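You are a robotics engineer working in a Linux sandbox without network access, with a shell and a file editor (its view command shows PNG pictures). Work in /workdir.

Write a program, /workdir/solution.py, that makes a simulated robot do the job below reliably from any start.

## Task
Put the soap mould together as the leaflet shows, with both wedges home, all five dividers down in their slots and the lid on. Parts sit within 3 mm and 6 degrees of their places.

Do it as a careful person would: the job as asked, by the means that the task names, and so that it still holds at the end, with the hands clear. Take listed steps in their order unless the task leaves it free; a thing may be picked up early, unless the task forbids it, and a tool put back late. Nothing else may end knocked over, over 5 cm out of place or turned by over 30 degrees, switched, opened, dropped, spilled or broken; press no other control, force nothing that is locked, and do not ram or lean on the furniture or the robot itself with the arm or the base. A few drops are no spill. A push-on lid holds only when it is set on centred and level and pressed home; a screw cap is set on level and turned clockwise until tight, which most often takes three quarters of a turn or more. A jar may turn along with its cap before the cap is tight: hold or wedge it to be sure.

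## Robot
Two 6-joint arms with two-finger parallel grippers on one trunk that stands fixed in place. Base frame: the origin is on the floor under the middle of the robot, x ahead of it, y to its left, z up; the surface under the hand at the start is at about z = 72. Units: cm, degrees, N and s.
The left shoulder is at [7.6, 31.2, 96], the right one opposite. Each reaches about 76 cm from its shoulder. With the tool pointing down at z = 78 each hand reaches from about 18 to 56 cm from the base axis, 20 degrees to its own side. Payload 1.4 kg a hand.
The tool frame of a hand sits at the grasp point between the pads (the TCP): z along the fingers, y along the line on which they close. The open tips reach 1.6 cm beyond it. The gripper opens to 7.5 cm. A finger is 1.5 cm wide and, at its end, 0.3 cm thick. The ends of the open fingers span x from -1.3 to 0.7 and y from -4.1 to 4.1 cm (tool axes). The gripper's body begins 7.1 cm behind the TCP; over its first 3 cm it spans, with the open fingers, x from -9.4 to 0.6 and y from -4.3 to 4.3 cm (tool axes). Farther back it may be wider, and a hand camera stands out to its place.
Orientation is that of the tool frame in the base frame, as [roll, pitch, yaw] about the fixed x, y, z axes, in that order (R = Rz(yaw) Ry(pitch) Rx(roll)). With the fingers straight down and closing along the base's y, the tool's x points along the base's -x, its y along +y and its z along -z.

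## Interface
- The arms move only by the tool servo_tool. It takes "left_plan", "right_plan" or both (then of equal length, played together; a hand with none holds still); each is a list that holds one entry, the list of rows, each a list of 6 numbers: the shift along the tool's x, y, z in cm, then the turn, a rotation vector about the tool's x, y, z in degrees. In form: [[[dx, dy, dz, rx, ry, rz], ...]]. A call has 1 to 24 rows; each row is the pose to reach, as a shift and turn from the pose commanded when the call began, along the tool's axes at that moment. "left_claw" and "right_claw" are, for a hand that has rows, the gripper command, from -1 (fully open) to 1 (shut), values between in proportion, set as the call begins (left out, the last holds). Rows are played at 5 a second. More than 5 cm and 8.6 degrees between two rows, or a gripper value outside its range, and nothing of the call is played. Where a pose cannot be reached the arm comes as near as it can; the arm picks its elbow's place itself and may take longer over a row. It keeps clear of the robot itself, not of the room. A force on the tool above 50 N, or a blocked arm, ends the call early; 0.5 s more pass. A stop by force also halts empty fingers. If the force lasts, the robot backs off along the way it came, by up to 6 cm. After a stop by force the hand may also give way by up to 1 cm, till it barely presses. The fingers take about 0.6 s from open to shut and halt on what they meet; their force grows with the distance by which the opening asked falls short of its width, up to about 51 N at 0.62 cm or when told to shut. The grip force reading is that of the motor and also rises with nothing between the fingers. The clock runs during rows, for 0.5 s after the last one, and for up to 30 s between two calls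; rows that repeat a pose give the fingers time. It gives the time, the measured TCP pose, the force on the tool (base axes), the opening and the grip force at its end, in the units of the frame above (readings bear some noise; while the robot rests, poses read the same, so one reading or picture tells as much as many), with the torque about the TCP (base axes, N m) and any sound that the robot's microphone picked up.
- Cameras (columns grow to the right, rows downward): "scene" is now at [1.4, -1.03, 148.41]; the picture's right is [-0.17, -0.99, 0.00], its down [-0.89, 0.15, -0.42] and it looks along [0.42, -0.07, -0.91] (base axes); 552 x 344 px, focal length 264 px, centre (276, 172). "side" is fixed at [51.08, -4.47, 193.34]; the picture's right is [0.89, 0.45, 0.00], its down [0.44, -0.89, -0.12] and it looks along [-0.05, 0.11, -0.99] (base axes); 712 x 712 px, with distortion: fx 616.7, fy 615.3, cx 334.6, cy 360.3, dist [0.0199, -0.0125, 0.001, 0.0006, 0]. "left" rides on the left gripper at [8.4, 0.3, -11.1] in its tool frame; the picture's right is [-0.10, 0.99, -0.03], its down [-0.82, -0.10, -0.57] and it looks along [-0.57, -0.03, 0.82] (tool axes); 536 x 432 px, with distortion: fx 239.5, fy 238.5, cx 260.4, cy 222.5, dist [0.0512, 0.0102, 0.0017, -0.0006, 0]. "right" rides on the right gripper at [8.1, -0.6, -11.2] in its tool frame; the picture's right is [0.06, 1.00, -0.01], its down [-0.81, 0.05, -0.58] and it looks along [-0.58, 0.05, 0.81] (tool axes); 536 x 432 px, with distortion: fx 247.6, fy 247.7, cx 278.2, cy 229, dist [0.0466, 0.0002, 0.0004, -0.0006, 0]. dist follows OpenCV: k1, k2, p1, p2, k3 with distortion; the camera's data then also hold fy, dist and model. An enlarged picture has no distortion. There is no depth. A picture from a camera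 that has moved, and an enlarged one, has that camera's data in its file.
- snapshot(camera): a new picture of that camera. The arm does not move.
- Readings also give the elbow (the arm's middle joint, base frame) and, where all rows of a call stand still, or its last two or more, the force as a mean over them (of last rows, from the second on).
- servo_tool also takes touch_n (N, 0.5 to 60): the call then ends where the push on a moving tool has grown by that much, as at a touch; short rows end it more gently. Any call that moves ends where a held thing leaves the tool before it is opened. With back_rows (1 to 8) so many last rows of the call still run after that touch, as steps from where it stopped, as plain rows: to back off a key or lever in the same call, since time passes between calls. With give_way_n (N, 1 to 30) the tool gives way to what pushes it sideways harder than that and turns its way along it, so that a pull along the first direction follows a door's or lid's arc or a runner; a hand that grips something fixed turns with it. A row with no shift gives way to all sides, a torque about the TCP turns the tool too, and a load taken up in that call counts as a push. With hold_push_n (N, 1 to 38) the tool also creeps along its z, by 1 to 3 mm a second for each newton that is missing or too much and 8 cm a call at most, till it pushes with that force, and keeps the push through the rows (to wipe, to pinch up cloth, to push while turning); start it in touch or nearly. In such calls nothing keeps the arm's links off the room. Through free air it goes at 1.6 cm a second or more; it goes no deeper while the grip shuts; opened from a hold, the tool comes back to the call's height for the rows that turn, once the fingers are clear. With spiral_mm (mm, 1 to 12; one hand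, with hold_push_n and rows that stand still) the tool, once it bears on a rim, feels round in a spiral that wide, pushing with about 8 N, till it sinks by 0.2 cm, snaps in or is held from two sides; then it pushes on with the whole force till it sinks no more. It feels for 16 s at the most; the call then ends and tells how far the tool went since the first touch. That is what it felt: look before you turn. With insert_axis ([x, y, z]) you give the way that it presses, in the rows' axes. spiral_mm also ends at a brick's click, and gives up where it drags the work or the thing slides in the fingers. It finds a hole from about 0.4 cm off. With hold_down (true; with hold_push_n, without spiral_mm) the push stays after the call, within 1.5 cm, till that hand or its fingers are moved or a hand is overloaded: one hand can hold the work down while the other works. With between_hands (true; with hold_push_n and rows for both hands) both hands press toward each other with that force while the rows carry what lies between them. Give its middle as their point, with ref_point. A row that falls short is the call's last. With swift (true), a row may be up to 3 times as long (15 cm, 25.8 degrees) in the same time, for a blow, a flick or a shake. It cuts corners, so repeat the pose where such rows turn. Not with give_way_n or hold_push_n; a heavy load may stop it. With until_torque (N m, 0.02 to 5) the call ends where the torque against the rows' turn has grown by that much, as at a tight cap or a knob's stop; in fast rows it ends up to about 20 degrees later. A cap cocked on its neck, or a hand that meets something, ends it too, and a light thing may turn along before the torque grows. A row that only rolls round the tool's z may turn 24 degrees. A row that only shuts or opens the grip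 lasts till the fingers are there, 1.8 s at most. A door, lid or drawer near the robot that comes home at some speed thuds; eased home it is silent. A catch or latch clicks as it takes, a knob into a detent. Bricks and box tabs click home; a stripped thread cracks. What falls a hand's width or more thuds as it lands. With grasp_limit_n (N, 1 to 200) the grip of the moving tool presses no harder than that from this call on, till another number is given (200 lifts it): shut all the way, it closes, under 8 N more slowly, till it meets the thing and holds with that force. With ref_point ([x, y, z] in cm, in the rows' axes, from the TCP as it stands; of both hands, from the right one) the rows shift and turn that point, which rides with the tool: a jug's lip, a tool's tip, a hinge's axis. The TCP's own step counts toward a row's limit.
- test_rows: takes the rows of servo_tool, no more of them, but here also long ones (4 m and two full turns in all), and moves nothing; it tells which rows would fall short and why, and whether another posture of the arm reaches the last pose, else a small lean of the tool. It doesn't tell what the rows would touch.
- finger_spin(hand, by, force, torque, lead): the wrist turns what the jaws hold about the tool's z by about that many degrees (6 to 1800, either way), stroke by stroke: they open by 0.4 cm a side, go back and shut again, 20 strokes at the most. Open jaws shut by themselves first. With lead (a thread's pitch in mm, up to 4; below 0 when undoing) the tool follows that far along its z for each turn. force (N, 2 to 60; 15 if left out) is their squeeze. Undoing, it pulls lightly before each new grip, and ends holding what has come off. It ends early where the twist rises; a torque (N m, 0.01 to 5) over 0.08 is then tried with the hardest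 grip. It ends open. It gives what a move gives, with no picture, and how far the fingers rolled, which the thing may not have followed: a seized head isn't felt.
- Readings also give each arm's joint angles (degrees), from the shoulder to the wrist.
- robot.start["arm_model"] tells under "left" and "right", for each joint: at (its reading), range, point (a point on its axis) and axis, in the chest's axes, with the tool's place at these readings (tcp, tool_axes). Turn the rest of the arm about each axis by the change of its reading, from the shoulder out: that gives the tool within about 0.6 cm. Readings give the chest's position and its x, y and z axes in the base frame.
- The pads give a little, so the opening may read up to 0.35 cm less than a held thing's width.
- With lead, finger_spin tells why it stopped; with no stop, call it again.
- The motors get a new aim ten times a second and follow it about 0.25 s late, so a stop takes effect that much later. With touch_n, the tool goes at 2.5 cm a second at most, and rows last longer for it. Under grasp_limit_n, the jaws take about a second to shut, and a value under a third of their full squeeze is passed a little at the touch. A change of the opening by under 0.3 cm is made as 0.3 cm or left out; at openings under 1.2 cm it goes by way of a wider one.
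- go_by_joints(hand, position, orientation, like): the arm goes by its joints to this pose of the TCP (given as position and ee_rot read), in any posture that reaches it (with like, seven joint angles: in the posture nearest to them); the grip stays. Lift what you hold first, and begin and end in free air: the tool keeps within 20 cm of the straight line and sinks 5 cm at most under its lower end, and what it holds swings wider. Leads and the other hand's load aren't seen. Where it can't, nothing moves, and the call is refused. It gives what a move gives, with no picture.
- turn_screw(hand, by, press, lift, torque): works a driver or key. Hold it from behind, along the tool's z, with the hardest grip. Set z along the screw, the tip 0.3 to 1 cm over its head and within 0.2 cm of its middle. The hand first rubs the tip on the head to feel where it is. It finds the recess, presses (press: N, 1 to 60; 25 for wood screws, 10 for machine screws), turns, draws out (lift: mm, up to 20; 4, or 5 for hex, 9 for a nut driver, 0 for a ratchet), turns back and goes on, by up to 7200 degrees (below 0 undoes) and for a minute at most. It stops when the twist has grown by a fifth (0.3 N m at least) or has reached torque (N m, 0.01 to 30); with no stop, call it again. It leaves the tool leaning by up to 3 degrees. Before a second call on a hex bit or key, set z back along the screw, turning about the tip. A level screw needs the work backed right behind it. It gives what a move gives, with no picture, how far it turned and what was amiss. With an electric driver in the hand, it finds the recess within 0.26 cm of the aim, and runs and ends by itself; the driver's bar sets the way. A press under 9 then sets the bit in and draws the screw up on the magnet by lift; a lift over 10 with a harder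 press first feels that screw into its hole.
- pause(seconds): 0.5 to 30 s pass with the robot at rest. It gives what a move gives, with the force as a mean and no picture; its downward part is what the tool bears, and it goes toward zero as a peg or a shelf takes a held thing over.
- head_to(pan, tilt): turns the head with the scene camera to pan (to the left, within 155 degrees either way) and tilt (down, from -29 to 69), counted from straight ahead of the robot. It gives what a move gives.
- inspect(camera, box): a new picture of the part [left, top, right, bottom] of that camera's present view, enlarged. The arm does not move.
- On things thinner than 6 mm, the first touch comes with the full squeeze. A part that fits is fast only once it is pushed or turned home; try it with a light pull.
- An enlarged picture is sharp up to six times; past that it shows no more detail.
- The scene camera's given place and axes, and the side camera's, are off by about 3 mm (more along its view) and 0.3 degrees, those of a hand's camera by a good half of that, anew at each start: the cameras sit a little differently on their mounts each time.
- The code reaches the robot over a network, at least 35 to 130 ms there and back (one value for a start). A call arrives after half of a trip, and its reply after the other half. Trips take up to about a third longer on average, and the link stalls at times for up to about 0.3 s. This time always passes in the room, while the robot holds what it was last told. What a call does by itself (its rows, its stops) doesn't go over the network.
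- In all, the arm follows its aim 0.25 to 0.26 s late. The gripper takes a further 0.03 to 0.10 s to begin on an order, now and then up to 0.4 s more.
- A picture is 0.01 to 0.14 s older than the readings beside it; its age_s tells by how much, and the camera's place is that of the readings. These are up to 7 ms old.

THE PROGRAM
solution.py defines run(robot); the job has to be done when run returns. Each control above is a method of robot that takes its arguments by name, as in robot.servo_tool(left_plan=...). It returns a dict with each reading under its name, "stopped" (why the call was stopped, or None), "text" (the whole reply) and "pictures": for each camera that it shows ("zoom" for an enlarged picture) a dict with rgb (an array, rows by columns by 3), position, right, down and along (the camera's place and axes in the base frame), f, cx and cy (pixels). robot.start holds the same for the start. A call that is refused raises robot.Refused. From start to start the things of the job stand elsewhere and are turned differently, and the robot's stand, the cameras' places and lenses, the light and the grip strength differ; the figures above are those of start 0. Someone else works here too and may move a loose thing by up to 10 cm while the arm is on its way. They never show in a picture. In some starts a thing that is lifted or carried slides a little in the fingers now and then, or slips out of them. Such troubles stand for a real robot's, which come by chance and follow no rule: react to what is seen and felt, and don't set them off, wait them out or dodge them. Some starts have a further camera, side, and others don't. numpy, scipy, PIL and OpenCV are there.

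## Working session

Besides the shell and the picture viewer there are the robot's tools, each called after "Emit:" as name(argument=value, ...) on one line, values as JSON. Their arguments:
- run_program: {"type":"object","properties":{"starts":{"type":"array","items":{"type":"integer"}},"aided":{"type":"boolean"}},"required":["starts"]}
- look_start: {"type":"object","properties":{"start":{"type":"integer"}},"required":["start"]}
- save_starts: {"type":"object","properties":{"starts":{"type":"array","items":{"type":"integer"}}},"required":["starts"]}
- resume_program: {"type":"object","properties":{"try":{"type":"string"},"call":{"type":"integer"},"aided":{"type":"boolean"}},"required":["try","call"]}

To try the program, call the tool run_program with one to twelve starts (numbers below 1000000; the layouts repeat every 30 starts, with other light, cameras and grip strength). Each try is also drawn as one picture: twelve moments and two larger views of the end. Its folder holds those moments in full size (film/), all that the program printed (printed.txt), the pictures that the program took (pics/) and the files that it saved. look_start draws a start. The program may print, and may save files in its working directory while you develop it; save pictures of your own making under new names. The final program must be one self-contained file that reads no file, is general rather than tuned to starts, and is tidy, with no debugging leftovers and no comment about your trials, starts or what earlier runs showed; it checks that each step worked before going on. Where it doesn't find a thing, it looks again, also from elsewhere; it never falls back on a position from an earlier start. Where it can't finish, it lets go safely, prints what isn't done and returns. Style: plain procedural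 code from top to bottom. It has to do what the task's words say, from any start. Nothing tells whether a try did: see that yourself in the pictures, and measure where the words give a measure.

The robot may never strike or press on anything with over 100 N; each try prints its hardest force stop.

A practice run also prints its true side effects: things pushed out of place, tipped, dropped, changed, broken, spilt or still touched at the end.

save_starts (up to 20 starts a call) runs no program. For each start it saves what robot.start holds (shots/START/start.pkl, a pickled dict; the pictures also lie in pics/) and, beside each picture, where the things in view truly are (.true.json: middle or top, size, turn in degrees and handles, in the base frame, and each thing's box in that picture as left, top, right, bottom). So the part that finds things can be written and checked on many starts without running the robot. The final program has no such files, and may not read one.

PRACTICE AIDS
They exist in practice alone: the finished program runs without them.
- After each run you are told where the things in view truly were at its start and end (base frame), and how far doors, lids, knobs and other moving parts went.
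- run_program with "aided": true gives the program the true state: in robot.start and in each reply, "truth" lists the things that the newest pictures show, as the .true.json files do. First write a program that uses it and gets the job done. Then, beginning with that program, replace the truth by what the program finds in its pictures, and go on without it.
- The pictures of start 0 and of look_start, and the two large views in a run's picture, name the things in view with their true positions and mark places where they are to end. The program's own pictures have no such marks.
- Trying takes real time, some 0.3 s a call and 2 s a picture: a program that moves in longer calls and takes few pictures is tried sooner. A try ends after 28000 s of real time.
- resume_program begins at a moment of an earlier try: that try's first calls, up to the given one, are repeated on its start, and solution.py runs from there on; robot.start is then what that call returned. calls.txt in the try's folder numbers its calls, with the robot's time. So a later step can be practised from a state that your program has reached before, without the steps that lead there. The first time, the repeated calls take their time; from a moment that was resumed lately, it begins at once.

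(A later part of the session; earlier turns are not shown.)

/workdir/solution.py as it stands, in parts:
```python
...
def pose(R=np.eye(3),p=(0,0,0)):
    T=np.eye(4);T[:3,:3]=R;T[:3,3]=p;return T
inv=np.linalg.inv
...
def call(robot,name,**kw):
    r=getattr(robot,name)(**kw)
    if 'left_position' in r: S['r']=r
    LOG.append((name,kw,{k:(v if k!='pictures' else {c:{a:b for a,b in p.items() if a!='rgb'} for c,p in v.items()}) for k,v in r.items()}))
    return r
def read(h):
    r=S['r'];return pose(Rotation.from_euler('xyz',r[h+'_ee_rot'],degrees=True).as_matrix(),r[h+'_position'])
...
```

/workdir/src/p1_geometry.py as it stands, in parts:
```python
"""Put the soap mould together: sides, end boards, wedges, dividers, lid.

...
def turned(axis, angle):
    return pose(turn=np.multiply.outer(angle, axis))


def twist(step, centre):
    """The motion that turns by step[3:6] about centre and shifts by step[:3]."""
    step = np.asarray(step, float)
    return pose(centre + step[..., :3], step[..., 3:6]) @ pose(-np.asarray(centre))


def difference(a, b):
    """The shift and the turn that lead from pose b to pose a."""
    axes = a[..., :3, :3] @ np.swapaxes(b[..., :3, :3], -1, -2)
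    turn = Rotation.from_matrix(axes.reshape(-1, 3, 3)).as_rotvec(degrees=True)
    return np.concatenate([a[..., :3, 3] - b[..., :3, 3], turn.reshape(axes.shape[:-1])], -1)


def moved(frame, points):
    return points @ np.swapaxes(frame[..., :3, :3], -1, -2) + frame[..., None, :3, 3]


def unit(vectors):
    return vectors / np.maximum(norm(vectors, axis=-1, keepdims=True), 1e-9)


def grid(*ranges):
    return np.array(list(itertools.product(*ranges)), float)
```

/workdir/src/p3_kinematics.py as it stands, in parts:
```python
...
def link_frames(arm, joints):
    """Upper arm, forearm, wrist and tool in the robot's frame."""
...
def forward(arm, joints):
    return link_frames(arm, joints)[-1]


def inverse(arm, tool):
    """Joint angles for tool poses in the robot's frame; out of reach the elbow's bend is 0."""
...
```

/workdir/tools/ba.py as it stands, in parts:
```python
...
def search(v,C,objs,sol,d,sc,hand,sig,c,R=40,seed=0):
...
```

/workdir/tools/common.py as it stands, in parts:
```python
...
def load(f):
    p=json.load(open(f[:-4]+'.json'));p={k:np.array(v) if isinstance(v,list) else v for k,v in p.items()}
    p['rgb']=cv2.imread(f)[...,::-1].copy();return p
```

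```bash
cd /workdir && cat > src/p2_shapes.py <<'E'
# ---------------------------------------------------------------- shapes, as unions of convex pieces

def span(half, middle=0.0):
    return middle - half, middle + half


def loft(*sections):
    """A convex piece through level rectangles, each given as (x range, y range, z)."""
    return np.vstack([grid(x, y, [z]) for x, y, z in sections])


def mirrored(pieces, axis):
    return pieces + [piece * (1 - 2 * axis) for piece in pieces]


def plate(x, y, half_height, x_tip, y_tip, chamfer):
    return loft((x_tip, y_tip, -half_height), (x, y, chamfer - half_height),
                (x, y, half_height - chamfer), (x_tip, y_tip, half_height))


SLAB_TOP, FLOOR_TOP, POST_TOP = 1.44, 2.586, 4.46
END_RACKS = [(-32.88, -11.6, 0), (-27.55, -11.6, 0)]
DIVIDER_RACKS = [(17.386 + 4.063 * i, -13.05, 0) for i in range(5)]
WEDGE_HOLDERS = [(-20.79, -11.125, 0), (-15.48, -11.125, 0)]


def board_pieces():
    """The work board with the mould's base, the racks and the label."""
    low, high = (SLAB_TOP, FLOOR_TOP), (SLAB_TOP, POST_TOP)
    pieces = [grid(span(39.55), (-21.2, 9.605), (-1.15, 0)), grid(span(7.27), (-20.45, -18.28), (-0.2, 0.03)),
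              grid(span(11.6), span(8.19), (0, SLAB_TOP)), grid(span(10.72), (-3.814, 3.842), low),
              grid(span(10.72), (5.276, 7.527), low), grid(span(4.374), (-6.358, -5.255), low)]
    pieces += mirrored([grid((10.72, 11.6), (-6.358, 6.372), low), grid((8.208, 10.72), (-6.358, -5.255), low),
                        grid((4.575, 8.012), (5.276, 7.527), (FLOOR_TOP, POST_TOP)),
                        grid((4.374, 8.208), (-8.0, -6.253), high), grid((4.374, 5.05), (-6.253, -5.255), high),
                        grid((7.526, 8.208), (-6.253, -5.255), high)], X)
    pieces += mirrored(mirrored([grid((11.75, 12.46), (6.6, 9.074), (0, 0.616)),
                                 grid((10.0, 11.75), (8.35, 9.074), (0, 0.616))], X), Y)
    side_rack = mirrored([grid(span(1.143), (0.846, 1.589), (0, 1.455))], Y)
    end_rack = mirrored([grid((0.629, 1.249), span(2.88), (0, 2.0))], X)
    divider_rack = mirrored([grid((0.183, 0.804), span(2.874), (0, 2.066))], X)
    holder = mirrored([grid((1.263, 1.823), span(0.583), (0, 2.97))], X) + [
        grid(span(1.823), (-2.305, -0.583), (0, 2.97)), grid(span(1.823), (0.583, 1.154), (0, 2.97))]
    for rack, places in ((side_rack, grid(span(7.249, -26.595), (4.349, -1.452), [0])), (end_rack, END_RACKS),
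                         (divider_rack, DIVIDER_RACKS), (holder, WEDGE_HOLDERS)):
        pieces += [piece + place for place in places for piece in rack]
    return pieces


def side_pieces():
    """The slots face +y."""
    lands = [plate(x, (0.204, 0.672), 3.083, (x[0], min(x[1], 10.55)), (0.204, 0.57), 0.7)
             for x in ((0.207, 2.587), (3.0, 5.381), (5.795, 8.221), (9.473, 10.63))]
    return [plate(span(10.63), (-0.672, 0.204), 3.083, span(10.55), (-0.59, 0.204), 0.7)] + mirrored(lands, X)


def wedge_pieces():
    """The tongue points down and the head overhangs toward -y."""
    x, tongue = span(1.14), (0.344, 1.28)
    return [grid(x, span(1.28), (0.833, 2.26)),
            loft((x, tongue, 0.833), (x, tongue, -0.17), (span(1.02), (0.7, 1.156), -2.26))]


def lid_pieces():
    angles = np.arange(16) * np.pi / 8
    knob = np.array([(1.24 * np.cos(a), 1.24 * np.sin(a), z) for a in angles for z in (1.365, 3.93)])
    return [grid(span(11.315), span(5.865), (0.55, 1.365)), knob]


def finger_pieces():
    """In the tool frame, with the pad at y = 0."""
    sections = [((-0.6, 0.6), (0, 0.3), 1.6), ((-2.9, 0.6), (0, 0.85), -0.9), ((-5.2, 0.6), (0, 1.9), -3.3),
                ((-9.4, 0.6), (0, 2.5), -5.0), ((-9.4, 0.6), (0, 2.5), -6.8)]
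    return [loft(a, b) for a, b in zip(sections, sections[1:])]


def palm_pieces():
    """Slides, motor, camera bracket and camera, in the tool frame."""
    return [grid((-9.4, 0.7), span(4.7), (-8.5, -6)), grid((-8.5, -1.3), span(3.2), (-20, -8.5)),
            grid((-1.3, 7), span(1.5), (-13, -11.6)), grid((7, 10.4), span(2.2), (-13.6, -10.2))]


def inside(planes, points, margin=0.0):
    depth = np.tensordot(points, planes[..., :3], (-1, -1)) + planes[..., 3]
    return (depth.max(-1) < margin).any(-1)


def solid(pieces, step):
    """Bounding planes, points on the edges (rim) and points on the faces (skin) of a union."""
    rng = np.random.default_rng(0)
    planes, rim, skin = [], [], []
    for corners in pieces:
        hull = ConvexHull(corners)
        faces = np.unique(hull.equations.round(6) + 0.0, axis=0)
        planes.append(faces)
        on_face = np.abs(corners @ faces[:, :3].T + faces[:, 3]) < 1e-3
        for a, b in itertools.combinations(range(len(faces)), 2):
            ends = corners[on_face[:, a] & on_face[:, b]]
            if len(ends) == 2:
                run = ends[1] - ends[0]
                count = max(1, round(norm(run) / step))
                rim += [(ends[0] + run * (i + 0.5) / count, run, faces[a, :3], faces[b, :3]) for i in range(count)]
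        for triangle, face in zip(corners[hull.simplices], hull.equations):
            area = norm(np.cross(*(triangle[1:] - triangle[0]))) / 2
            count = int(area / (2 * step) ** 2 + rng.random())
            skin += [(point, face[:3]) for point in rng.dirichlet([1, 1, 1], count) @ triangle]
    planes = np.array([np.resize(faces, (max(map(len, planes)), 4)) for faces in planes])
    rim, skin = np.array(rim), np.array(skin)
    # An edge of a piece is an edge of the union if none or two of the three sectors beside it are filled.
    points, _, a, b = rim.transpose(1, 0, 2)
    cosine = (a * b).sum(1, keepdims=True)
    sectors = (a - unit(b - cosine * a), b - unit(a - cosine * b), a + b)
    rim = rng.permutation(rim[sum(inside(planes, points + 0.01 * s) for s in sectors) % 2 == 0])
    skin = rng.permutation(skin[~inside(planes, skin[:, 0] + 0.01 * skin[:, 1])])
    return Record(pieces=pieces, planes=planes, rim=rim[:, 0], runs=rim[:, 1], flanks=rim[:, 2:],
                  skin=skin[:, 0], facing=skin[:, 1])


def stretch(shape, scale):
    shape.pieces = [piece * scale for piece in shape.pieces]
    shape.planes = shape.planes / np.append(scale, 1)
    shape.rim, shape.skin = shape.rim * scale, shape.skin * scale


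def make_shapes():
    job.shapes = {
        "board": solid(board_pieces(), 0.5),
        "side": solid(side_pieces(), 0.35),
        "end board": solid([plate(span(4.29), span(0.576), 2.52, span(4.1), span(0.49), 0.33)], 0.3),
        "divider": solid([plate(span(4.3), span(0.14), 2.52, span(4.13), span(0.09), 0.4)], 0.3),
        "wedge": solid(wedge_pieces(), 0.2),
        "lid": solid(lid_pieces(), 0.6),
    }
    job.scale = np.ones(3)
    job.fingers = [solid([piece * [1, side, 1] for piece in finger_pieces()], 0.5) for side in (-1, 1)]
    job.palm = solid(palm_pieces(), 1.5)
    job.links = [solid([grid(span(5), span(5), (-4, length + 4))], 4) for length in (UPPER_ARM, FOREARM, WRIST)]


def hand_bodies(tool, opening):
    """A body is a shape with its pose."""
    fingers = [(shape, tool @ pose(side * opening / 2 * Y)) for shape, side in zip(job.fingers, (-1, 1))]
    return fingers + [(job.palm, tool)]


def body(part):
    return job.shapes[part.kind], part.pose


def scenery(*left_out):
    """The board and all known parts but the given ones."""
    parts = [part for part in job.parts if not any(part is other for other in left_out)]
    return [(job.shapes["board"], np.eye(4))] + [body(part) for part in parts]


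E
cat > src/p4_calibration.py <<'E'
# ---------------------------------------------------------------- calibration
# job.model holds: the mould frame's place and yaw in the robot's frame, an error of the shapes'
# scale, the scene camera's error, and for each arm its joint offsets, joint gains and camera error.

ARM_SPREAD = [3.0] * 6 + [0.018] * 6 + [0.08] * 3 + [0.17] * 3
MODEL_SPREAD = np.array([1e3] * 4 + [0.03] + [0.3, 0.3, 0.6, 0.3, 0.3, 0.3] + 2 * ARM_SPREAD)
USUAL_JOINTS = np.array([0, 40, 65, 40, 0, 0])


def mould_frame(model):
    return pose(model[..., :3], model[..., 3:4] * Z)


def joint_errors(arm, joints, model):
    terms = model[..., arm.terms]
    return terms[..., :6] + terms[..., 6:12] * (joints - USUAL_JOINTS)


def tool_at(arm, joints, model=None):
    """Where the tool truly is when the joints read like this."""
    model = job.model if model is None else model
    return inv(mould_frame(model)) @ forward(arm, joints + joint_errors(arm, joints, model))


def joints_for(arm, tool):
    """What the joints read when the tool truly is here."""
    true = inverse(arm, mould_frame(job.model) @ tool)
    return true - joint_errors(arm, true, job.model)


def camera_at(camera, reading, model):
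    if camera == "scene":
        return inv(mould_frame(model)) @ reading @ pose(model[..., 5:8], model[..., 8:11])
    arm = job.arms[camera]
    error = model[..., arm.terms][..., 12:]
    return tool_at(arm, reading, model) @ arm.mount @ pose(error[..., :3], error[..., 3:])


def calibrate():
    """Fit job.model to all camera poses that were measured on the board."""
    for _ in range(3):
        models = job.model + np.vstack([0 * job.model, 1e-4 * np.eye(len(job.model))])[:, None]
        errors = []
        for fix in job.fixes:
            measured = pose(fix.pose[:3, 3] * models[..., 4:5]) @ fix.pose
            ahead = pose(fix.depth * Z)
            error = difference(camera_at(fix.camera, fix.reading, models) @ ahead, measured @ ahead)[:, 0]
            error /= [0.06 + 0.003 * fix.depth] * 3 + [0.25] * 3
            errors.append(error / (1 + (error[0] ** 2).sum() / 25) ** 0.25)
        errors = np.hstack(errors + [models[:, 0] / MODEL_SPREAD])
        job.model = job.model - np.linalg.lstsq((errors[1:] - errors[0]).T / 1e-4, errors[0], rcond=None)[0]


def rescale(views, taller):
    """Give the shapes the scale that calibration found, and stretch them upward."""
    factor = 1 + job.model[4]
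    job.model[4] = 0
    scale = factor * np.array([1, 1, 1 + taller])
    job.scale = job.scale * scale
    for shape in job.shapes.values():
        stretch(shape, scale)
    for item in job.fixes + views:
        item.pose = pose(item.pose[:3, 3] * (factor - 1)) @ item.pose


def tool_now(arm):
    """arm.trim is what the hand's last picture showed beyond the calibration."""
    return arm.trim @ tool_at(arm, arm.joints)


E
cat > src/p5_vision.py <<'E'
# ---------------------------------------------------------------- pictures and edges

def given_pose(picture):
    axes = np.column_stack([picture["right"], picture["down"], picture["along"]])
    return pose(picture["position"], Rotation.from_matrix(axes).as_rotvec(degrees=True))


def project(view, points):
    local = (points - view.pose[:3, 3]) @ view.pose[:3, :3]
    return local[..., :2] / np.maximum(local[..., 2:], 1e-3) * view.f + view.centre


def in_frame(view, pixels, border=4):
    return ((pixels > border) & (pixels < view.size - 1 - border)).all(-1)


def lookup(image, pixels):
    """Interpolated values at an (n, m, 2) array of pixels."""
    chunks = np.array_split(pixels.astype(np.float32), 1 + len(pixels) // 30000)
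    return np.concatenate([cv2.remap(image, c, None, cv2.INTER_LINEAR, borderMode=cv2.BORDER_REPLICATE) for c in chunks])


def camera_now(camera):
    if camera == "scene":
        return job.head_trim @ camera_at(camera, job.head, job.model)
    arm = job.arms[camera]
    return arm.trim @ camera_at(camera, arm.joints, job.model)


def photograph(camera, target=None, radius=None):
    """An undistorted view that is filled by a ball around target; None if that is out of sight."""
    lens = job.robot.start["pictures"][camera]
    size = np.array(lens["rgb"].shape[1::-1])
    view = Record(camera=camera, pose=camera_now(camera), f=lens["f"], centre=np.array([lens["cx"], lens["cy"]]), size=size)
    middle = half = size / 2
    if target is not None:
        middle = project(view, target)
        if not in_frame(view, middle):
            return None
        depth = (target - view.pose[:3, 3]) @ view.pose[:3, 2]
        half = size / 2 * np.clip(2 * view.f * radius / depth / size[1], 1 / 6, 1)
        middle = np.clip(middle, half, size - half)
    picture = job.robot.inspect(camera=camera, box=[*map(float, middle - half), *map(float, middle + half)])["pictures"]["zoom"]
    view.f, view.centre = picture["f"], np.array([picture["cx"], picture["cy"]]) - 0.5
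    view.size = np.array(picture["rgb"].shape[1::-1])
    view.image = np.log(cv2.GaussianBlur(picture["rgb"].astype(np.float32), (0, 0), 0.8) + 20)
    if camera == "scene":
        view.reading = job.head = given_pose(picture)
    else:
        arm = job.arms[camera]
        view.reading = arm.joints = inverse(arm, given_pose(picture) @ inv(arm.given_mount))
    view.pose = camera_now(camera)
    view.robot = [(shape, inv(view.pose) @ frame) for shape, frame in robot_bodies()]
    view.tints = {}
    return view


def robot_bodies():
    bodies = []
    for arm in job.arms.values():
        bodies += hand_bodies(tool_now(arm), arm.opening)
        bodies += [(shape, inv(mould_frame(job.model)) @ frame) for shape, frame in zip(job.links, link_frames(arm, arm.joints))]
    return bodies


def in_sight(view, points, bodies):
    """Indices of the points that are in the picture and hidden neither by the bodies nor by the robot."""
    kept = np.flatnonzero(in_frame(view, project(view, points)))
    screens = [(shape, view.pose @ frame, 0.1) for shape, frame in view.robot] + [(*b, -0.004) for b in bodies]
    for shape, frame, margin in screens:
        back = inv(frame)
        local, eye = moved(back, points[kept]), (back @ view.pose)[:3, 3]
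        centres = np.array([piece.mean(0) for piece in shape.pieces])
        radii = np.array([norm(piece - piece.mean(0), axis=1).max() for piece in shape.pieces]) + 0.2
        along = unit(local - eye) @ (centres - eye).T
        ray, piece = np.nonzero(((centres - eye) ** 2).sum(1) - along ** 2 < radii ** 2)
        planes = shape.planes[piece]
        start = np.einsum("nfk,nk->nf", planes[..., :3], local[ray]) + planes[..., 3] - margin
        slope = (shape.planes @ np.append(eye, 1))[piece] - margin - start
        cut = -start / np.where(np.abs(slope) < 1e-9, 1e-9, slope)
        enter, leave = np.where(slope < 0, cut, 0).max(1, initial=0), np.where(slope >= 0, cut, 1).min(1, initial=1)
        kept = np.delete(kept, ray[enter < leave])
    return kept


def outline(view, bodies, others, most=900):
    """Points on the edges of the bodies that should show in the view, with the edges' directions."""
    points, runs = [], []
    for shape, frame in bodies:
        ray = unit((inv(frame) @ view.pose)[:3, 3] - shape.rim)
        sharp = (shape.flanks[:, 0] * shape.flanks[:, 1]).sum(1) < 0.85
        contour = (shape.flanks * ray[:, None]).sum(2).prod(1) < 0
        shown = (sharp | contour) & (np.abs((unit(shape.runs) * ray).sum(1)) < 0.97)
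        points.append(moved(frame, shape.rim[shown]))
        runs.append(unit(shape.runs[shown]) @ frame[:3, :3].T)
    points, runs = np.vstack(points), np.vstack(runs)
    kept = job.rng.permutation(in_sight(view, points, bodies + others))[:most]
    return points[kept], runs[kept]


def cross_sections(view, points, runs, centre, spread, least):
    """Edge strength along a line across each edge point, and how a step of the pose shifts the point on it."""
    pixels = project(view, points)
    along = unit(project(view, points + 0.01 * runs) - pixels)
    across = along[:, ::-1] * [-1, 1]
    nudges = [X, Y, Z] + [np.cross(np.radians(axis), points - centre) for axis in (X, Y, Z)] + [points * Z]
    slope = np.stack([((project(view, points + 1e-3 * n) - pixels) * across).sum(1) * 1e3 for n in nudges], 1) * spread
    reach = int(np.clip(3 * np.percentile(norm(slope, axis=1), 70), least, 48))
    line = pixels[:, None] + np.arange(-reach - 1, reach + 2)[:, None] * across[:, None]
    logs = sum(lookup(view.image, line + k * along[:, None]) for k in (-2.25, -0.75, 0.75, 2.25)) / 4
    depth = (points - view.pose[:3, 3]) @ view.pose[:3, 2]
    return Record(slope=slope, reach=reach, noise=np.hypot(0.5, 0.015 * view.f / depth),
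                  contrast=norm(logs[:, 2:] - logs[:, :-2], axis=2),
                  step=norm(np.exp(logs[:, 2:]) - np.exp(logs[:, :-2]), axis=2))


def coarse_step(sections):
    """A cross-entropy search for the step, in units of the spread, that puts most points on edges."""
    mean, root = np.zeros(7), 1.3 * np.eye(7)
    for fineness in (9, 12, 16, 22, 30, 45):
        trials = mean + job.rng.normal(size=(1200, 7)) @ root.T
        score, count = 0, 0
        for s in sections:
            strength, width = np.minimum(s.contrast[:400] / 0.25, 1), max(s.reach / fineness, 0.6)
            ridges = ndimage.gaussian_filter1d(strength, width) - 0.8 * ndimage.gaussian_filter1d(strength, 3 * width)
            ridges[:, [0, -1]] = 0
            index = np.clip(trials @ s.slope[:400].T + s.reach + 0.5, 0, 2 * s.reach).astype(int)
            score = score + ridges[np.arange(len(ridges)), index].sum(1)
            count += len(ridges)
        best = trials[np.argsort(0.001 * (trials ** 2).sum(1) - score / count)[:40]]
        mean, root = best.mean(0), np.linalg.cholesky(1.2 * np.cov(best.T))
    return best[:8].mean(0)


def fine_step(sections, offset):
    """Least squares on the nearest edges. Gives the step and, for each view, which points found an edge."""
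    step = np.zeros(7)
    for window in (3.5, 3, 2.5, 2, 2):
        matrix, vector, found = np.eye(7), -offset - step, []
        for s in sections:
            before, at, after = s.step[:, :-2], s.step[:, 1:-1], s.step[:, 2:]
            peak = (at >= before) & (at > after)
            place = np.arange(1 - s.reach, s.reach) + peak * (before - after) / np.minimum(2 * (before - 2 * at + after), -1e-6)
            miss = (place - (s.slope @ step)[:, None]) / s.noise[:, None]
            trust = peak * np.clip((s.contrast[:, 1:-1] - 0.03) / 0.17, 0, 1) * np.exp(-0.5 * (miss / window) ** 2)
            miss, trust = miss[np.arange(len(miss)), trust.argmax(1)], trust.max(1)
            slope = s.slope / s.noise[:, None]
            matrix += 0.3 * (slope.T * trust) @ slope
            vector += 0.3 * (slope.T * trust) @ miss
            found.append((trust > 0.1) & (np.abs(miss) < 1.7))
        step += np.linalg.solve(matrix, vector)
    return step, found, np.sqrt(np.diag(inv(matrix)))


def align(views, bodies, others, centre, shift, turn, taller=1e-6):
    """The motion that lays the bodies' edges on the edges in the views.

    shift, turn and taller tell how far off the bodies may be. share is the part of the edge
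    points that then lie on an edge, and doubt what remains open about shift and turn.
    """
    spread = np.concatenate([shift * np.ones(3), turn * np.ones(3), [taller]])
    total = np.zeros(7)
    seen = []
    for width in (1, 0.3, 0, 0):
        motion = twist(total * spread, centre)
        if width:
            placed = [(shape, motion @ frame) for shape, frame in bodies]
            seen = [(view, *outline(view, placed, others), motion) for view in views]
        sections = [cross_sections(view, moved(motion @ inv(then), points) * (1 + total[6] * spread[6] * Z), runs,
                                   centre, spread * (width or 1e-3), 6)
                    for view, points, runs, then in seen if len(points) > 5]
        if not sections:
            return Record(motion=np.eye(4), share=0.0, shares=[], count=0, taller=0.0, doubt=spread[:6])
        if width:
            total += width * coarse_step(sections)
        else:
            for s in sections:
                s.slope *= 1e3
            step, found, doubt = fine_step(sections, total)
            total += step
    return Record(motion=twist(total * spread, centre), share=np.concatenate(found).mean(), shares=[f.mean() for f in found],
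                  count=sum(map(len, found)), taller=total[6] * spread[6], doubt=(doubt * spread)[:6])


def locate(view, target, shift, turn, *left_out):
    """Correct the view's pose on the scenery; tells whether that worked."""
    loose = [body(part) for part in left_out if part is not None]
    for wider in (1, 2.5):
        fit = align([view], scenery(*left_out), loose, target, shift * wider, turn * wider)
        view.share, view.count = fit.share, fit.count
        if fit.share > 0.5 and fit.count > 40:
            view.pose, view.doubt = inv(fit.motion) @ view.pose, fit.doubt
            return True
    return False


def learn_from(view, target):
    """Calibrate with a located view, and keep what calibration doesn't explain as the camera's trim."""
    depth = norm(target - view.pose[:3, 3])
    repeats = [fix for fix in job.fixes if fix.camera == view.camera and np.abs(fix.reading - view.reading).max() < 3]
    if not repeats and view.doubt[3:].max() < 0.2:
        job.fixes.append(Record(camera=view.camera, reading=view.reading, pose=view.pose, depth=depth))
        calibrate()
    trim = view.pose @ inv(camera_at(view.camera, view.reading, job.model))
    if view.camera == "scene":
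        job.head_trim = trim
    else:
        job.arms[view.camera].trim = trim


E
cat > src/p7_motion.py <<'E'
# ---------------------------------------------------------------- room to move in

CELL = 0.2
MAP_CORNER, MAP_SIZE = np.array([-52.0, -34.0]), np.array([520, 300])
TALL_THINGS = 30


def cells(points):
    index = np.clip(((points[..., :2] - MAP_CORNER) / CELL + 0.5).astype(int), 0, MAP_SIZE - 1)
    return index[..., 0], index[..., 1]


def height_map(bodies):
    """Top heights over the table. The leaflet and other tall things stand beside and behind the board."""
    x, y = MAP_CORNER[:, None, None] + CELL * np.indices(MAP_SIZE)
    beyond = ((np.abs(x) > 45 * job.scale[0]) & (y > -32)) | (y > 22) | ((y > 13) & (x < -15))
    heights = np.where(beyond, TALL_THINGS, -1.1)
    for shape, frame in bodies:
        for corners, planes in zip(shape.pieces, shape.planes @ inv(frame)):
            i, j = cells(moved(frame, corners))
            window = np.s_[i.min():i.max() + 1, j.min():j.max() + 1]
            rise = np.where(np.abs(planes[:, 2]) < 1e-4, 1e-4, planes[:, 2])
            slack = CELL / 2 * norm(planes[:, :2], axis=1) - planes[:, 3]
            z = (slack - x[window][..., None] * planes[:, 0] - y[window][..., None] * planes[:, 1]) / rise
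            top, bottom = z[..., rise > 0].min(-1), z[..., rise < 0].max(-1)
            heights[window] = np.maximum(heights[window], np.where(top >= bottom, top, -9))
    return heights


def hand_points(opening):
    return np.vstack([moved(frame, np.vstack([shape.rim, shape.skin, *shape.pieces]))
                      for shape, frame in hand_bodies(np.eye(4), opening)])


def strain(joints):
    """A cost that grows toward the joints' limits and is endless at them."""
    margin = np.minimum(joints - JOINT_LOW, JOINT_HIGH - joints)
    return np.where(margin.min(-1) > 3, 4 * np.exp(-np.abs(margin) / [4, 4, 6, 4, 8, 4]).sum(-1), np.inf)


# ---------------------------------------------------------------- moving

OPEN = 7.5


def read_pose(reply, name):
    turn = Rotation.from_euler("xyz", reply[name + "_ee_rot"], degrees=True).as_rotvec(degrees=True)
    return pose(reply[name + "_position"], turn)


def take_readings(reply):
    for arm in job.arms.values():
        arm.joints = inverse(arm, read_pose(reply, arm.name))
        arm.opening = reply[arm.name + "_opening"]
        arm.force = np.array(reply[arm.name + "_wrist_force"])


def play(arm, path, opening=None, **options):
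    """Send the arm through a path of joint readings; tells whether it ran to the end.

    arm.sag is how far the command has to lead the readings.
    """
    path = np.vstack([arm.command, np.clip(np.array(path) + arm.sag, JOINT_LOW - 4 * np.eye(6)[2], JOINT_HIGH)])
    tools = forward(arm, path)
    steps = difference(tools[1:], tools[:-1])
    splits = 1 + np.maximum(norm(steps[:, :3], axis=1) / 4.2, norm(steps[:, 3:], axis=1) / 7.8).astype(int)
    path = np.vstack([np.linspace(a, b, n + 1)[1:] for a, b, n in zip(path, path[1:], splits)])
    if opening is not None:
        options[arm.name + "_claw"] = float(np.clip(1 - 2 * opening / OPEN, -1, 1))
    for chunk in np.array_split(path, 1 + (len(path) - 1) // 22):
        rows = difference(inv(forward(arm, arm.command)) @ forward(arm, chunk), np.eye(4))
        reply = job.robot.servo_tool(**{arm.name + "_plan": [rows.tolist()]}, **options)
        take_readings(reply)
        if reply["stopped"]:
            arm.command = arm.joints + arm.sag
            arm.aim = tool_now(arm)
            return False
        arm.command = chunk[-1]
    return True


def paced(arm, corners, speed):
    """Rows along a polyline of joint readings, easing in and out; speed is in cm a row."""
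    fine = np.vstack([np.linspace(a, b, 20) for a, b in zip(corners, corners[1:])])
    tools = forward(arm, fine)
    steps = difference(tools[1:], tools[:-1])
    rows = np.cumsum([0, *np.maximum(norm(steps[:, :3], axis=1) / speed, norm(steps[:, 3:], axis=1) / 7.5)])
    count = int(rows[-1]) + 3
    pace = np.minimum(np.minimum(np.arange(1, count + 1), np.arange(count, 0, -1)), 3)
    marks = np.append(np.cumsum(pace) / pace.sum(), 1) * rows[-1]
    return np.column_stack([np.interp(marks, rows, joint) for joint in fine.T])


def travel(arm, goal, opening=None):
    """Bring the tool to goal through the air, on a short path that stays above everything."""
    ends = np.array([arm.command - arm.sag, joints_for(arm, goal)])
    points = np.vstack([hand_points(arm.opening)[::4], hand_points(opening or arm.opening)[1::4]])
    if arm.held is not None:
        points = np.vstack([points, moved(arm.hold, job.shapes[arm.held.kind].rim[:150])])
    heights = ndimage.maximum_filter(height_map(scenery(arm.held)), 17)
    mean = np.array([[0.8, 0.2], [0.2, 0.8]]) @ ends
    scatter = np.tile(np.abs(ends[1] - ends[0]) * 0.15 + [3, 8, 8, 5, 3, 0], (2, 1))
    share = np.linspace(0, 1, 8, endpoint=False)[:, None]
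    for _ in range(4):
        vias = mean + scatter * job.rng.normal(size=(70, 2, 6))
        vias[0] = mean
        corners = np.concatenate([np.tile(ends[0], (70, 1, 1)), np.clip(vias, JOINT_LOW + 4, JOINT_HIGH - 4),
                                  np.tile(ends[1], (70, 1, 1))], 1)
        paths = (corners[:, :-1, None] * (1 - share) + corners[:, 1:, None] * share).reshape(70, -1, 6)
        tools = tool_at(arm, np.concatenate([paths, corners[:, -1:]], 1))
        swept = moved(tools, points)
        gap = (swept[..., 2] - heights[cells(swept)]).min(-1)
        steps = norm(np.diff(swept[:, :, ::20], axis=1), axis=-1).max(-1)
        close = np.maximum(3.0 - np.minimum(gap[:, 1:], gap[:, :-1]), 0)
        order = np.argsort((steps * (1 + 2 * close ** 2)).sum(1))
        mean, scatter = vias[order[0]], 0.6 * scatter
    arm.trim, arm.aim = np.eye(4), goal
    return play(arm, paced(arm, corners[order[0]], 4 if arm.held is None else 3), opening)


def line(start, end, speed):
    """Tool poses along a straight line, without the first."""
    step = difference(end, start)
    count = 1 + int(max(norm(step[:3]) / speed, norm(step[3:]) / (4 * speed)))
    return twist(np.arange(1, count + 1)[:, None] / count * step, start[:3, 3]) @ start


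def glide(arm, *goals, speed=1.0, opening=None, **options):
    """Move the tool along straight lines through the goals."""
    tools = np.concatenate([line(a, b, speed) for a, b in zip((arm.aim, *goals), (*goals, goals[-1]))])
    arm.aim = goals[-1]
    return play(arm, joints_for(arm, inv(arm.trim) @ tools), opening, **options)


def raised(frame, height):
    return pose(height * Z) @ frame


E
cat > src/p8_survey.py <<'E'
# ---------------------------------------------------------------- getting to know the workplace

def start_job(robot):
    job.robot, job.rng = robot, np.random.default_rng(0)
    job.model, job.fixes, job.parts, job.arms = np.zeros(len(MODEL_SPREAD)), [], [], {}
    job.head, job.head_trim = given_pose(robot.start["pictures"]["scene"]), np.eye(4)
    make_shapes()
    for name, side, first in (("left", 1, 11), ("right", -1, 29)):
        mount = inv(read_pose(robot.start, name)) @ given_pose(robot.start["pictures"][name])
        job.arms[name] = Record(name=name, side=side, shoulder=np.array([6.0, 30 * side, 96]), terms=slice(first, first + 18),
                                given_mount=mount, mount=mount, trim=np.eye(4), sag=np.zeros(6), held=None)
    take_readings(robot.start)
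    job.park_height = 14 + np.mean([robot.start[name + "_position"][2] for name in job.arms])
    for arm in job.arms.values():
        arm.command = arm.joints
        above = forward(arm, arm.joints) @ turned(Y, -20)
        above[2, 3] = job.park_height
        play(arm, paced(arm, [arm.joints, inverse(arm, above), park_joints(arm, np.array([54, 0, 72]))], 4), OPEN)


def aimed_tools(arm, eyes, target, pitch, roll):
    """Tool poses with the camera at the eyes and the target pitch degrees above the picture's middle."""
    along = unit(target - eyes)
    axis = np.cross(Z, along)
    cameras = pose(eyes, unit(axis) * np.degrees(np.arccos(along[..., 2:]))) @ turned(Z, roll) @ turned(X, -pitch)
    return cameras @ inv(arm.mount)


def park_joints(arm, target):
    """High up at the robot's side, out of the head's view, with the camera on target (robot's frame)."""
    eye = np.array([22, 46 * arm.side, job.park_height + 7])
    joints = inverse(arm, aimed_tools(arm, eye, target, 22, np.arange(0, 360, 5)))
    return joints[np.argmin(strain(joints) + np.abs(joints[:, 4:]).sum(1) / 100)]


def park(arm):
    joints = park_joints(arm, job.model[:3] + 3 * Z)
    if np.abs(joints - arm.joints).max() > 6:
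        travel(arm, tool_at(arm, joints))


def viewpoint(arm, target, direction, distance, clearance):
    """A tool pose that shows target from about that direction."""
    count = 3000
    directions = unit(unit(np.array(direction, float)) + 0.3 * job.rng.normal(size=(count, 3)))
    eyes = target + directions * distance * job.rng.uniform(1, 1.25, (count, 1))
    tools = aimed_tools(arm, eyes, target, 21, job.rng.uniform(0, 360, count))
    joints = joints_for(arm, tools)
    points = moved(tools, hand_points(OPEN)[::5])
    gap = (points[..., 2] - ndimage.maximum_filter(height_map(scenery()), 31)[cells(points)]).min(1)
    gap = np.minimum(gap - 3, points[..., 2].min(1) - clearance)
    cost = strain(joints) + 5 * norm(directions - unit(np.array(direction, float)), axis=1) + 3 * np.maximum(-gap, 0)
    return tools[np.argmin(cost + np.abs(joints - arm.joints).max(1) / 100)]


def find_board():
    """Look for the dark base on the pale board with the head's camera."""
    base = grid(np.linspace(-10, 10, 7), np.linspace(-6.5, 6.5, 5), [2.5])
    pale = np.vstack([grid(np.linspace(-12, 12, 7), (-11, -15, -19), [0]), grid((-14, 14.5), np.linspace(-8, 8, 5), [0]),
                      grid(np.linspace(-10, 10, 5), [12], [0])])
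    pattern = np.append(-np.ones(len(base)), np.ones(len(pale)))
    trials = grid(np.arange(30, 80, 1.5), np.arange(-42, 42, 1.5), np.arange(62, 88, 6), np.arange(-130, -49, 5))
    for pan, tilt in ((0, 58), (25, 58), (-25, 58), (0, 45)):
        take_readings(job.robot.head_to(pan=pan, tilt=tilt))
        job.model[:4] = 0
        view = photograph("scene")
        light = cv2.GaussianBlur(view.image[..., 1], (0, 0), 1.2)
        match = []
        for chunk in np.array_split(trials, 30):
            values = lookup(light, project(view, moved(mould_frame(chunk), np.vstack([base, pale]))))
            match.extend(values @ (pattern - pattern.mean()) / (values.std(1) + 0.15))
        match = np.array(match)
        for _ in range(3):
            job.model[:4] = best = trials[match.argmax()]
            match[norm(trials[:, :2] - best[:2], axis=1) < 8] = -np.inf
            close = photograph("scene", -5 * Y, 26)
            if close is None:
                continue
            for _ in range(3):
                close.pose = camera_now("scene")
                fit = align([close], scenery(), [], 0 * Z, np.array([1.2, 2, 3]), np.array([0.3, 0.3, 2.5]), 0.03)
                found = mould_frame(job.model) @ fit.motion
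                job.model[:4] = *found[:3, 3], np.degrees(np.arctan2(found[1, 0], found[0, 0]))
            close.pose = camera_now("scene")
            if locate(close, 0 * Z, 0.4, 0.3):
                learn_from(close, 0 * Z)
                return True
    return False


def survey():
    """Calibrate both arms and the shapes' scale on views from several sides; gives those views."""
    views = []
    for arm in job.arms.values():
        s = -arm.side
        error = 3.0
        for target, direction in (((0, -2, 2), (0.3 * s, -0.6, 1)), ((0, -2, 2), (0.8 * s, -0.3, 1)), ((4 * s, -9, 1), (-0.4 * s, -0.5, 1)),
                                  ((24 * s, -11, 2), (-0.5 * s, -0.2, 1)), ((25 * s, 0, 2), (0, -0.5, 1)), ((25 * s, -11, 2), (0.15 * s, -0.4, 1))):
            target = np.array(target, float)
            travel(arm, viewpoint(arm, target, direction, 28, 13))
            view = photograph(arm.name, target, 16)
            if view is not None and locate(view, target, 0.5 * error, error):
                learn_from(view, target)
                views.append(view)
                error = 1.0
        park(arm)
    for _ in range(2):
        rescale(views, align(views, scenery(), [], 0 * Z, 0.05, 0.01, 0.04).taller)
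        job.fixes = [fix for fix in job.fixes if fix.camera == "scene"]
        for view in views:
            target = view.pose[:3, 3] + 28 * view.pose[:3, 2]
            if locate(view, target, 0.1, 0.2):
                learn_from(view, target)
    rescale(views, 0)
    return views


E
cat > src/dev.py <<'E'

# ---- development harness
import pickle as _pk, time as _tm, copy as _cp, traceback as _tb, os as _os
np.set_printoptions(precision=2,suppress=True,linewidth=200)
_D=Record(log=[],n=0,truth=None,t=0,npic=0,out=None,views=[])
def dbg(*a):
    if _D.out is None: _D.out=open('dbg.txt','w')
    print('[%d p%d t%.0f c%.0f]'%(_D.n,_D.npic,_D.t,_tm.process_time()),*[round(float(x),2) if isinstance(x,(float,np.floating)) else x for x in a],file=_D.out,flush=True)
class _Proxy:
    def __init__(s,r):
        s._r=r;s.start=r.start;s.Refused=r.Refused;s._keep('start',{},r.start)
    def _keep(s,name,kw,r):
        if r.get('truth'): _D.truth=r['truth']
        _D.t=r.get('t',_D.t)
        _D.log.append((name,kw,{k:(v if k!='pictures' else {c:{a:(b if a!='rgb' else b.shape) for a,b in p.items()} for c,p in v.items()}) for k,v in r.items()}))
        if r.get('stopped'): dbg('STOPPED',name,r['stopped'])
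        for w in('thud','click','crack','short'):
            if w in r.get('text',''): i=r['text'].index(w);dbg('TEXT',r['text'][max(0,i-80):i+120].replace('\n',' '))
    def __getattr__(s,name):
        def f(**kw):
            r=getattr(s._r,name)(**kw);_D.n+=1;_D.npic+=name=='inspect';s._keep(name,kw,r);return r
        return f
_photograph=photograph
def photograph(*a,**k):
    v=_photograph(*a,**k)
    if v is not None: v.npic=_D.npic;v.truth=_D.truth;_D.views.append(v)
    for o in _D.views[:-60]: o.image=None;o.tints={}
    return v
_locate=locate
def locate(view,target,*a):
    p=view.pose;ok=_locate(view,target,*a);t=pose(target)
    dbg('  locate',view.camera,view.npic,ok,view.share,view.count,difference(view.pose@inv(p)@t,t));view.parts=[(q.kind,q.pose) for q in job.parts];return ok
def _save():
    vs=[Record(**{k:x for k,x in vars(v).items() if k not in('image','tints')}) for v in _D.views]
    _pk.dump(Record(log=_D.log,views=vs,job=Record(**{k:v for k,v in vars(job).items() if k!='robot'})),open('log.pkl','wb'))
_run=run
def run(robot):
    try: _run(_Proxy(robot))
    except Exception: dbg(_tb.format_exc());print(_tb.format_exc()[-600:])
    finally: dbg('end');_save()
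E
cat > src/t_survey.py <<'E'
def run(robot):
    start_job(robot)
    print(find_board(), job.model[:5])
    views=survey()
    for x in(-26,0,26):
        t=np.array([x,-4.,2]);v=photograph('scene',t,15);locate(v,t,.3,.2)
    for arm in job.arms.values():
        t=np.array([0,0.,3]);v=photograph(arm.name,t,10);locate(v,t,.6,.5);dbg(arm.joints,job.model[arm.terms])
    print(job.model[:5],job.scale.round(3).tolist(),_os.cpu_count(),_os.getcwd(),_os.path.exists('/workdir/src'),_tm.process_time())
E
cat > build.sh <<'E'
#!/bin/bash
# build.sh [test files...]
cd /workdir; cat src/p[0-9]*.py "$@" src/dev.py > solution.py; cp solution.py tmp/sol.py; python -m py_compile solution.py
E
chmod +x build.sh; ./build.sh src/t_survey.py; export OMP_NUM_THREADS=1 OPENBLAS_NUM_THREADS=1; cd tmp; python - <<'E'
from sol import *
import sol,pickle,time
class R:
    start=pickle.load(open('../shots/0/start.pkl','rb'))
    def servo_tool(s,**k):
        print({a:np.array(b).shape for a,b in k.items()},[np.array(b)[0,-1] for a,b in k.items() if 'plan' in a]);return s.start
t=time.time();start_job(R());print(time.time()-t)
for k,s in job.shapes.items(): print(k,s.rim.shape,s.skin.shape,s.planes.shape)
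for a in job.arms.values(): print(a.joints,a.command,difference(forward(a,a.joints),read_pose(R.start,a.name)),forward(a,a.command))
job.model[:4]=56.6,-1,73.1,-89
print(hand_points(3).shape)
a=job.arms['left'];t=time.time();g=viewpoint(a,np.array([0,-2,2.]),(-.3,-.6,1),28,13);print(g,joints_for(a,g),time.time()-t);travel(a,g);print(time.time()-t)
E
```

```text
{'left_plan': (1, 13, 6), 'left_claw': ()} [array([-19.05,  -2.53, -14.58,  11.34, -46.53,  29.8 ])]
{'right_plan': (1, 17, 6), 'right_claw': ()} [array([ -2.06, -18.18, -10.  , -15.76,   3.6 ,  65.88])]
{'right_plan': (1, 16, 6), 'right_claw': ()} [array([ -8.86, -13.81,  -2.27, -32.35,  30.04,  82.16])]
0.1958763599395752
board (3746, 3) (6138, 3) (56, 6, 4)
side (846, 3) (739, 3) (9, 12, 4)
end board (320, 3) (316, 3) (1, 14, 4)
divider (300, 3) (262, 3) (1, 14, 4)
wedge (232, 3) (268, 3) (2, 10, 4)
lid (332, 3) (416, 3) (2, 18, 4)
[37.88  4.42 81.41 79.78  0.65 37.78] [ 33.6   23.29  28.44  88.   -40.3   55.62] [ 0.  0.  0.  0. -0. -0.] [[ -0.57   0.51   0.64  43.77]
 [  0.38   0.86  -0.35  45.5 ]
 [ -0.73   0.04  -0.68 114.69]
 [  0.     0.     0.     1.  ]]
[32.4  18.12 75.35 72.73  0.45 32.2 ] [-76.57  -4.43 106.71  88.    47.47  69.25] [ 0.  0.  0.  0. -0. -0.] [[  0.6    0.46   0.65  24.53]
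 [  0.19  -0.88   0.44 -42.88]
 [  0.77  -0.14  -0.62 103.33]
 [  0.     0.     0.     1.  ]]
(1010, 3)
[[-0.02 -0.96  0.3  -5.87]
 [-0.95  0.11  0.29 -7.49]
 [-0.31 -0.28 -0.91 21.28]
 [ 0.    0.    0.    1.  ]] [-25.76  39.88  46.89  56.36  -7.74 -24.65] 0.03350687026977539
{'left_plan': (1, 15, 6)} [array([ -3.51, -33.11,  31.51,   1.49,  24.65, -31.46])]
0.18985557556152344
```

```bash
cd /workdir && cat > tools/ed.py <<'E'
import re
def sub(f,a,b,n=1):
    f='/workdir/src/'+[x for x in __import__('os').listdir('/workdir/src') if x.startswith(f)][0]
    s=open(f).read();assert s.count(a)>=1,(f,a);assert n==0 or s.count(a)==n,(f,a,s.count(a));open(f,'w').write(s.replace(a,b))
def fn(f,text):
    """replace top-level functions by name (first def in text decides the place)"""
    f='/workdir/src/'+[x for x in __import__('os').listdir('/workdir/src') if x.startswith(f)][0]
    name=re.search(r'^def (\w+)',text,re.M).group(1);s=open(f).read()
    m=re.search(r'^def %s\(.*?\n\n\n(?=\S|\Z)'%name,s,re.M|re.S);assert m,name
    open(f,'w').write(s[:m.start()]+text.strip('\n')+'\n\n\n'+s[m.end():])
def rm(f,name):
    f='/workdir/src/'+[x for x in __import__('os').listdir('/workdir/src') if x.startswith(f)][0]
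    s=open(f).read();m=re.search(r'^def %s\(.*?\n\n\n(?=\S|\Z)'%name,s,re.M|re.S);assert m,name
    open(f,'w').write(s[:m.start()]+s[m.end():])
E
export PYTHONPATH=/workdir/tools OMP_NUM_THREADS=1 OPENBLAS_NUM_THREADS=1; python - <<'E'
from ed import *
fn('p8','''
def park_joints(arm, target):
    """High up at the robot's side, out of the head's view, with the camera on target (robot's frame)."""
    place = np.array([27, 38 * arm.side, job.park_height])
    tools = aimed_tools(arm, place + job.rng.uniform(-15, 15, (20000, 3)), target, 24, job.rng.uniform(0, 360, 20000))
    joints = inverse(arm, tools)
    return joints[np.argmin(strain(joints) + np.abs(joints[:, 5]) / 60 + norm((tools[:, :3, 3] - place) / [5, 3, 2], axis=1))]
''')
fn('p8','''
def park(arm):
    if np.abs(arm.park - arm.joints).max() > 6:
        travel(arm, tool_at(arm, arm.park))
''')
sub('p8','''    for arm in job.arms.values():
        s = -arm.side
''','''    for arm in job.arms.values():
        arm.park = park_joints(arm, job.model[:3])
        s = -arm.side
''')
E
./build.sh src/t_survey.py; cd tmp; python - <<'E'
from sol import *
import sol,pickle,time
class R:
    start=pickle.load(open('../shots/0/start.pkl','rb'))
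    def servo_tool(s,**k): return s.start
start_job(R())
for a in job.arms.values():
  for t in([54,0,72],[48,17,68],[63,-23,77]):
    q=park_joints(a,np.array(t));print(q,forward(a,q)[:3,3],(forward(a,q)@a.mount)[:3,3],moved(forward(a,q),hand_points(7.5)).min(0))
print(np.array([[pickle.load(open(f'../shots/{s}/start.pkl','rb'))[h+'_position'][2]-l['p'][2] for h in('left','right')] for s,l in pickle.load(open('layouts.pkl','rb')).items()]).T)
E
```

```text
Traceback (most recent call last):
  File "<stdin>", line 1, in <module>
  File "/workdir/tmp/sol.py", line 14, in <module>
    import cv2
ModuleNotFoundError: No module named 'cv2'
```

```bash
cd /workdir && echo $PYTHONPATH; cat > env.sh <<'E'
cd /workdir; export PYTHONPATH=$PYTHONPATH:/workdir/tools:/workdir/tmp OMP_NUM_THREADS=1 OPENBLAS_NUM_THREADS=1
E
. env.sh; cd tmp; python - <<'E'
from sol import *
import sol,pickle,time
class R:
    start=pickle.load(open('../shots/0/start.pkl','rb'))
    def servo_tool(s,**k): return s.start
start_job(R())
for a in job.arms.values():
  for t in([54,0,72],[48,17,68],[63,-23,77]):
    q=park_joints(a,np.array(t));print(q,forward(a,q)[:3,3],(forward(a,q)@a.mount)[:3,3],moved(forward(a,q),hand_points(7.5)).min(0))
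print(np.array([[pickle.load(open(f'../shots/{s}/start.pkl','rb'))[h+'_position'][2]-l['p'][2] for h in('left','right')] for s,l in pickle.load(open('layouts.pkl','rb')).items()]).T.round())
E
```

```text
[ 27.83 -16.6   93.19  79.11 -45.8   -0.95] [ 27.63  27.88 107.73] [ 15.46  30.48 113.71] [ 12.05  23.96 103.66]
[ 27.61 -13.78  86.94  80.76 -30.22   1.1 ] [ 27.76  32.02 106.7 ] [ 16.09  32.56 114.07] [ 12.67  27.84 103.24]
[ 24.89  -8.07  88.81  80.55 -60.24  -0.3 ] [ 30.37  25.38 110.24] [ 18.39  30.49 114.83] [ 15.16  21.95 105.9 ]
[-18.87  -6.    82.8   77.32  40.77  -3.46] [ 31.92 -27.59 107.38] [ 20.16 -32.2  113.23] [ 17.19 -43.71 103.51]
[ -6.13 -21.88  96.82  73.95  42.24  -2.17] [ 25.32 -20.96 106.82] [ 14.38 -28.05 111.68] [ 11.2  -36.91 102.94]
[-34.55 -19.32  81.08  77.94  34.26 -31.24] [ 28.48 -36.4  111.11] [ 15.29 -39.8  113.96] [ 11.69 -44.64 108.73]
[[27. 25. 30. 30. 22. 26. 22. 22. 22. 28. 30. 22. 22. 26. 23. 23. 26. 27. 23. 27. 28. 22. 23. 22. 22. 33. 23. 32. 30.]
 [22. 25. 24. 22. 30. 23. 23. 22. 23. 29. 22. 22. 23. 23. 31. 28. 26. 23. 23. 29. 23. 22. 23. 22. 23. 22. 25. 25. 30.]]
```

```bash
. /workdir/env.sh; python - <<'E'
from ed import *
fn('p8','''
def park_joints(arm):
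    """High up at the robot's side, where the hand doesn't hide the board and its camera sees the mould."""
    eyes = moved(inv(mould_frame(job.model)), job.rng.uniform((12, 28, 0), (40, 58, 0), (6000, 3)) * [1, arm.side, 1])
    eyes[:, 2] = job.rng.uniform(34, 48, len(eyes))
    tools = aimed_tools(arm, eyes, 3 * Z, 24, job.rng.uniform(0, 360, len(eyes)))
    joints = joints_for(arm, tools)
    points = moved(tools, hand_points(OPEN)[::12])
    head = camera_now("scene")[:3, 3]
    shadow = head + (points - head) * head[2] / (head[2] - points[..., 2:])
    hides = np.minimum(42 - np.abs(shadow[..., 0]), shadow[..., 1] + 22).max(1)
    low = TALL_THINGS + 2 - points[..., 2].min(1)
    cost = strain(joints) + np.abs(joints[:, 5]) / 100 + norm(eyes, axis=1) / 20 + np.maximum(hides, 0) / 3 + 2 * np.maximum(low, 0)
    return joints[np.argmin(cost)]
''')
sub('p8','park_joints(arm, job.model[:3])','park_joints(arm)')
sub('p8','''    job.park_height = 14 + np.mean([robot.start[name + "_position"][2] for name in job.arms])
''','''    height = 11 + min(robot.start[name + "_position"][2] for name in job.arms)
''')
sub('p8','''        above[2, 3] = job.park_height
        play(arm, paced(arm, [arm.joints, inverse(arm, above), park_joints(arm, np.array([54, 0, 72]))], 4), OPEN)
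''','''        above[2, 3] = height
        aside = pose((28, 50 * arm.side, height)) @ turned(Z, 42 * arm.side) @ turned(Y, 150)
        play(arm, paced(arm, [arm.joints, inverse(arm, above), inverse(arm, aside)], 4), OPEN)
''')
E
./build.sh src/t_survey.py
```

```text
(no output)
```

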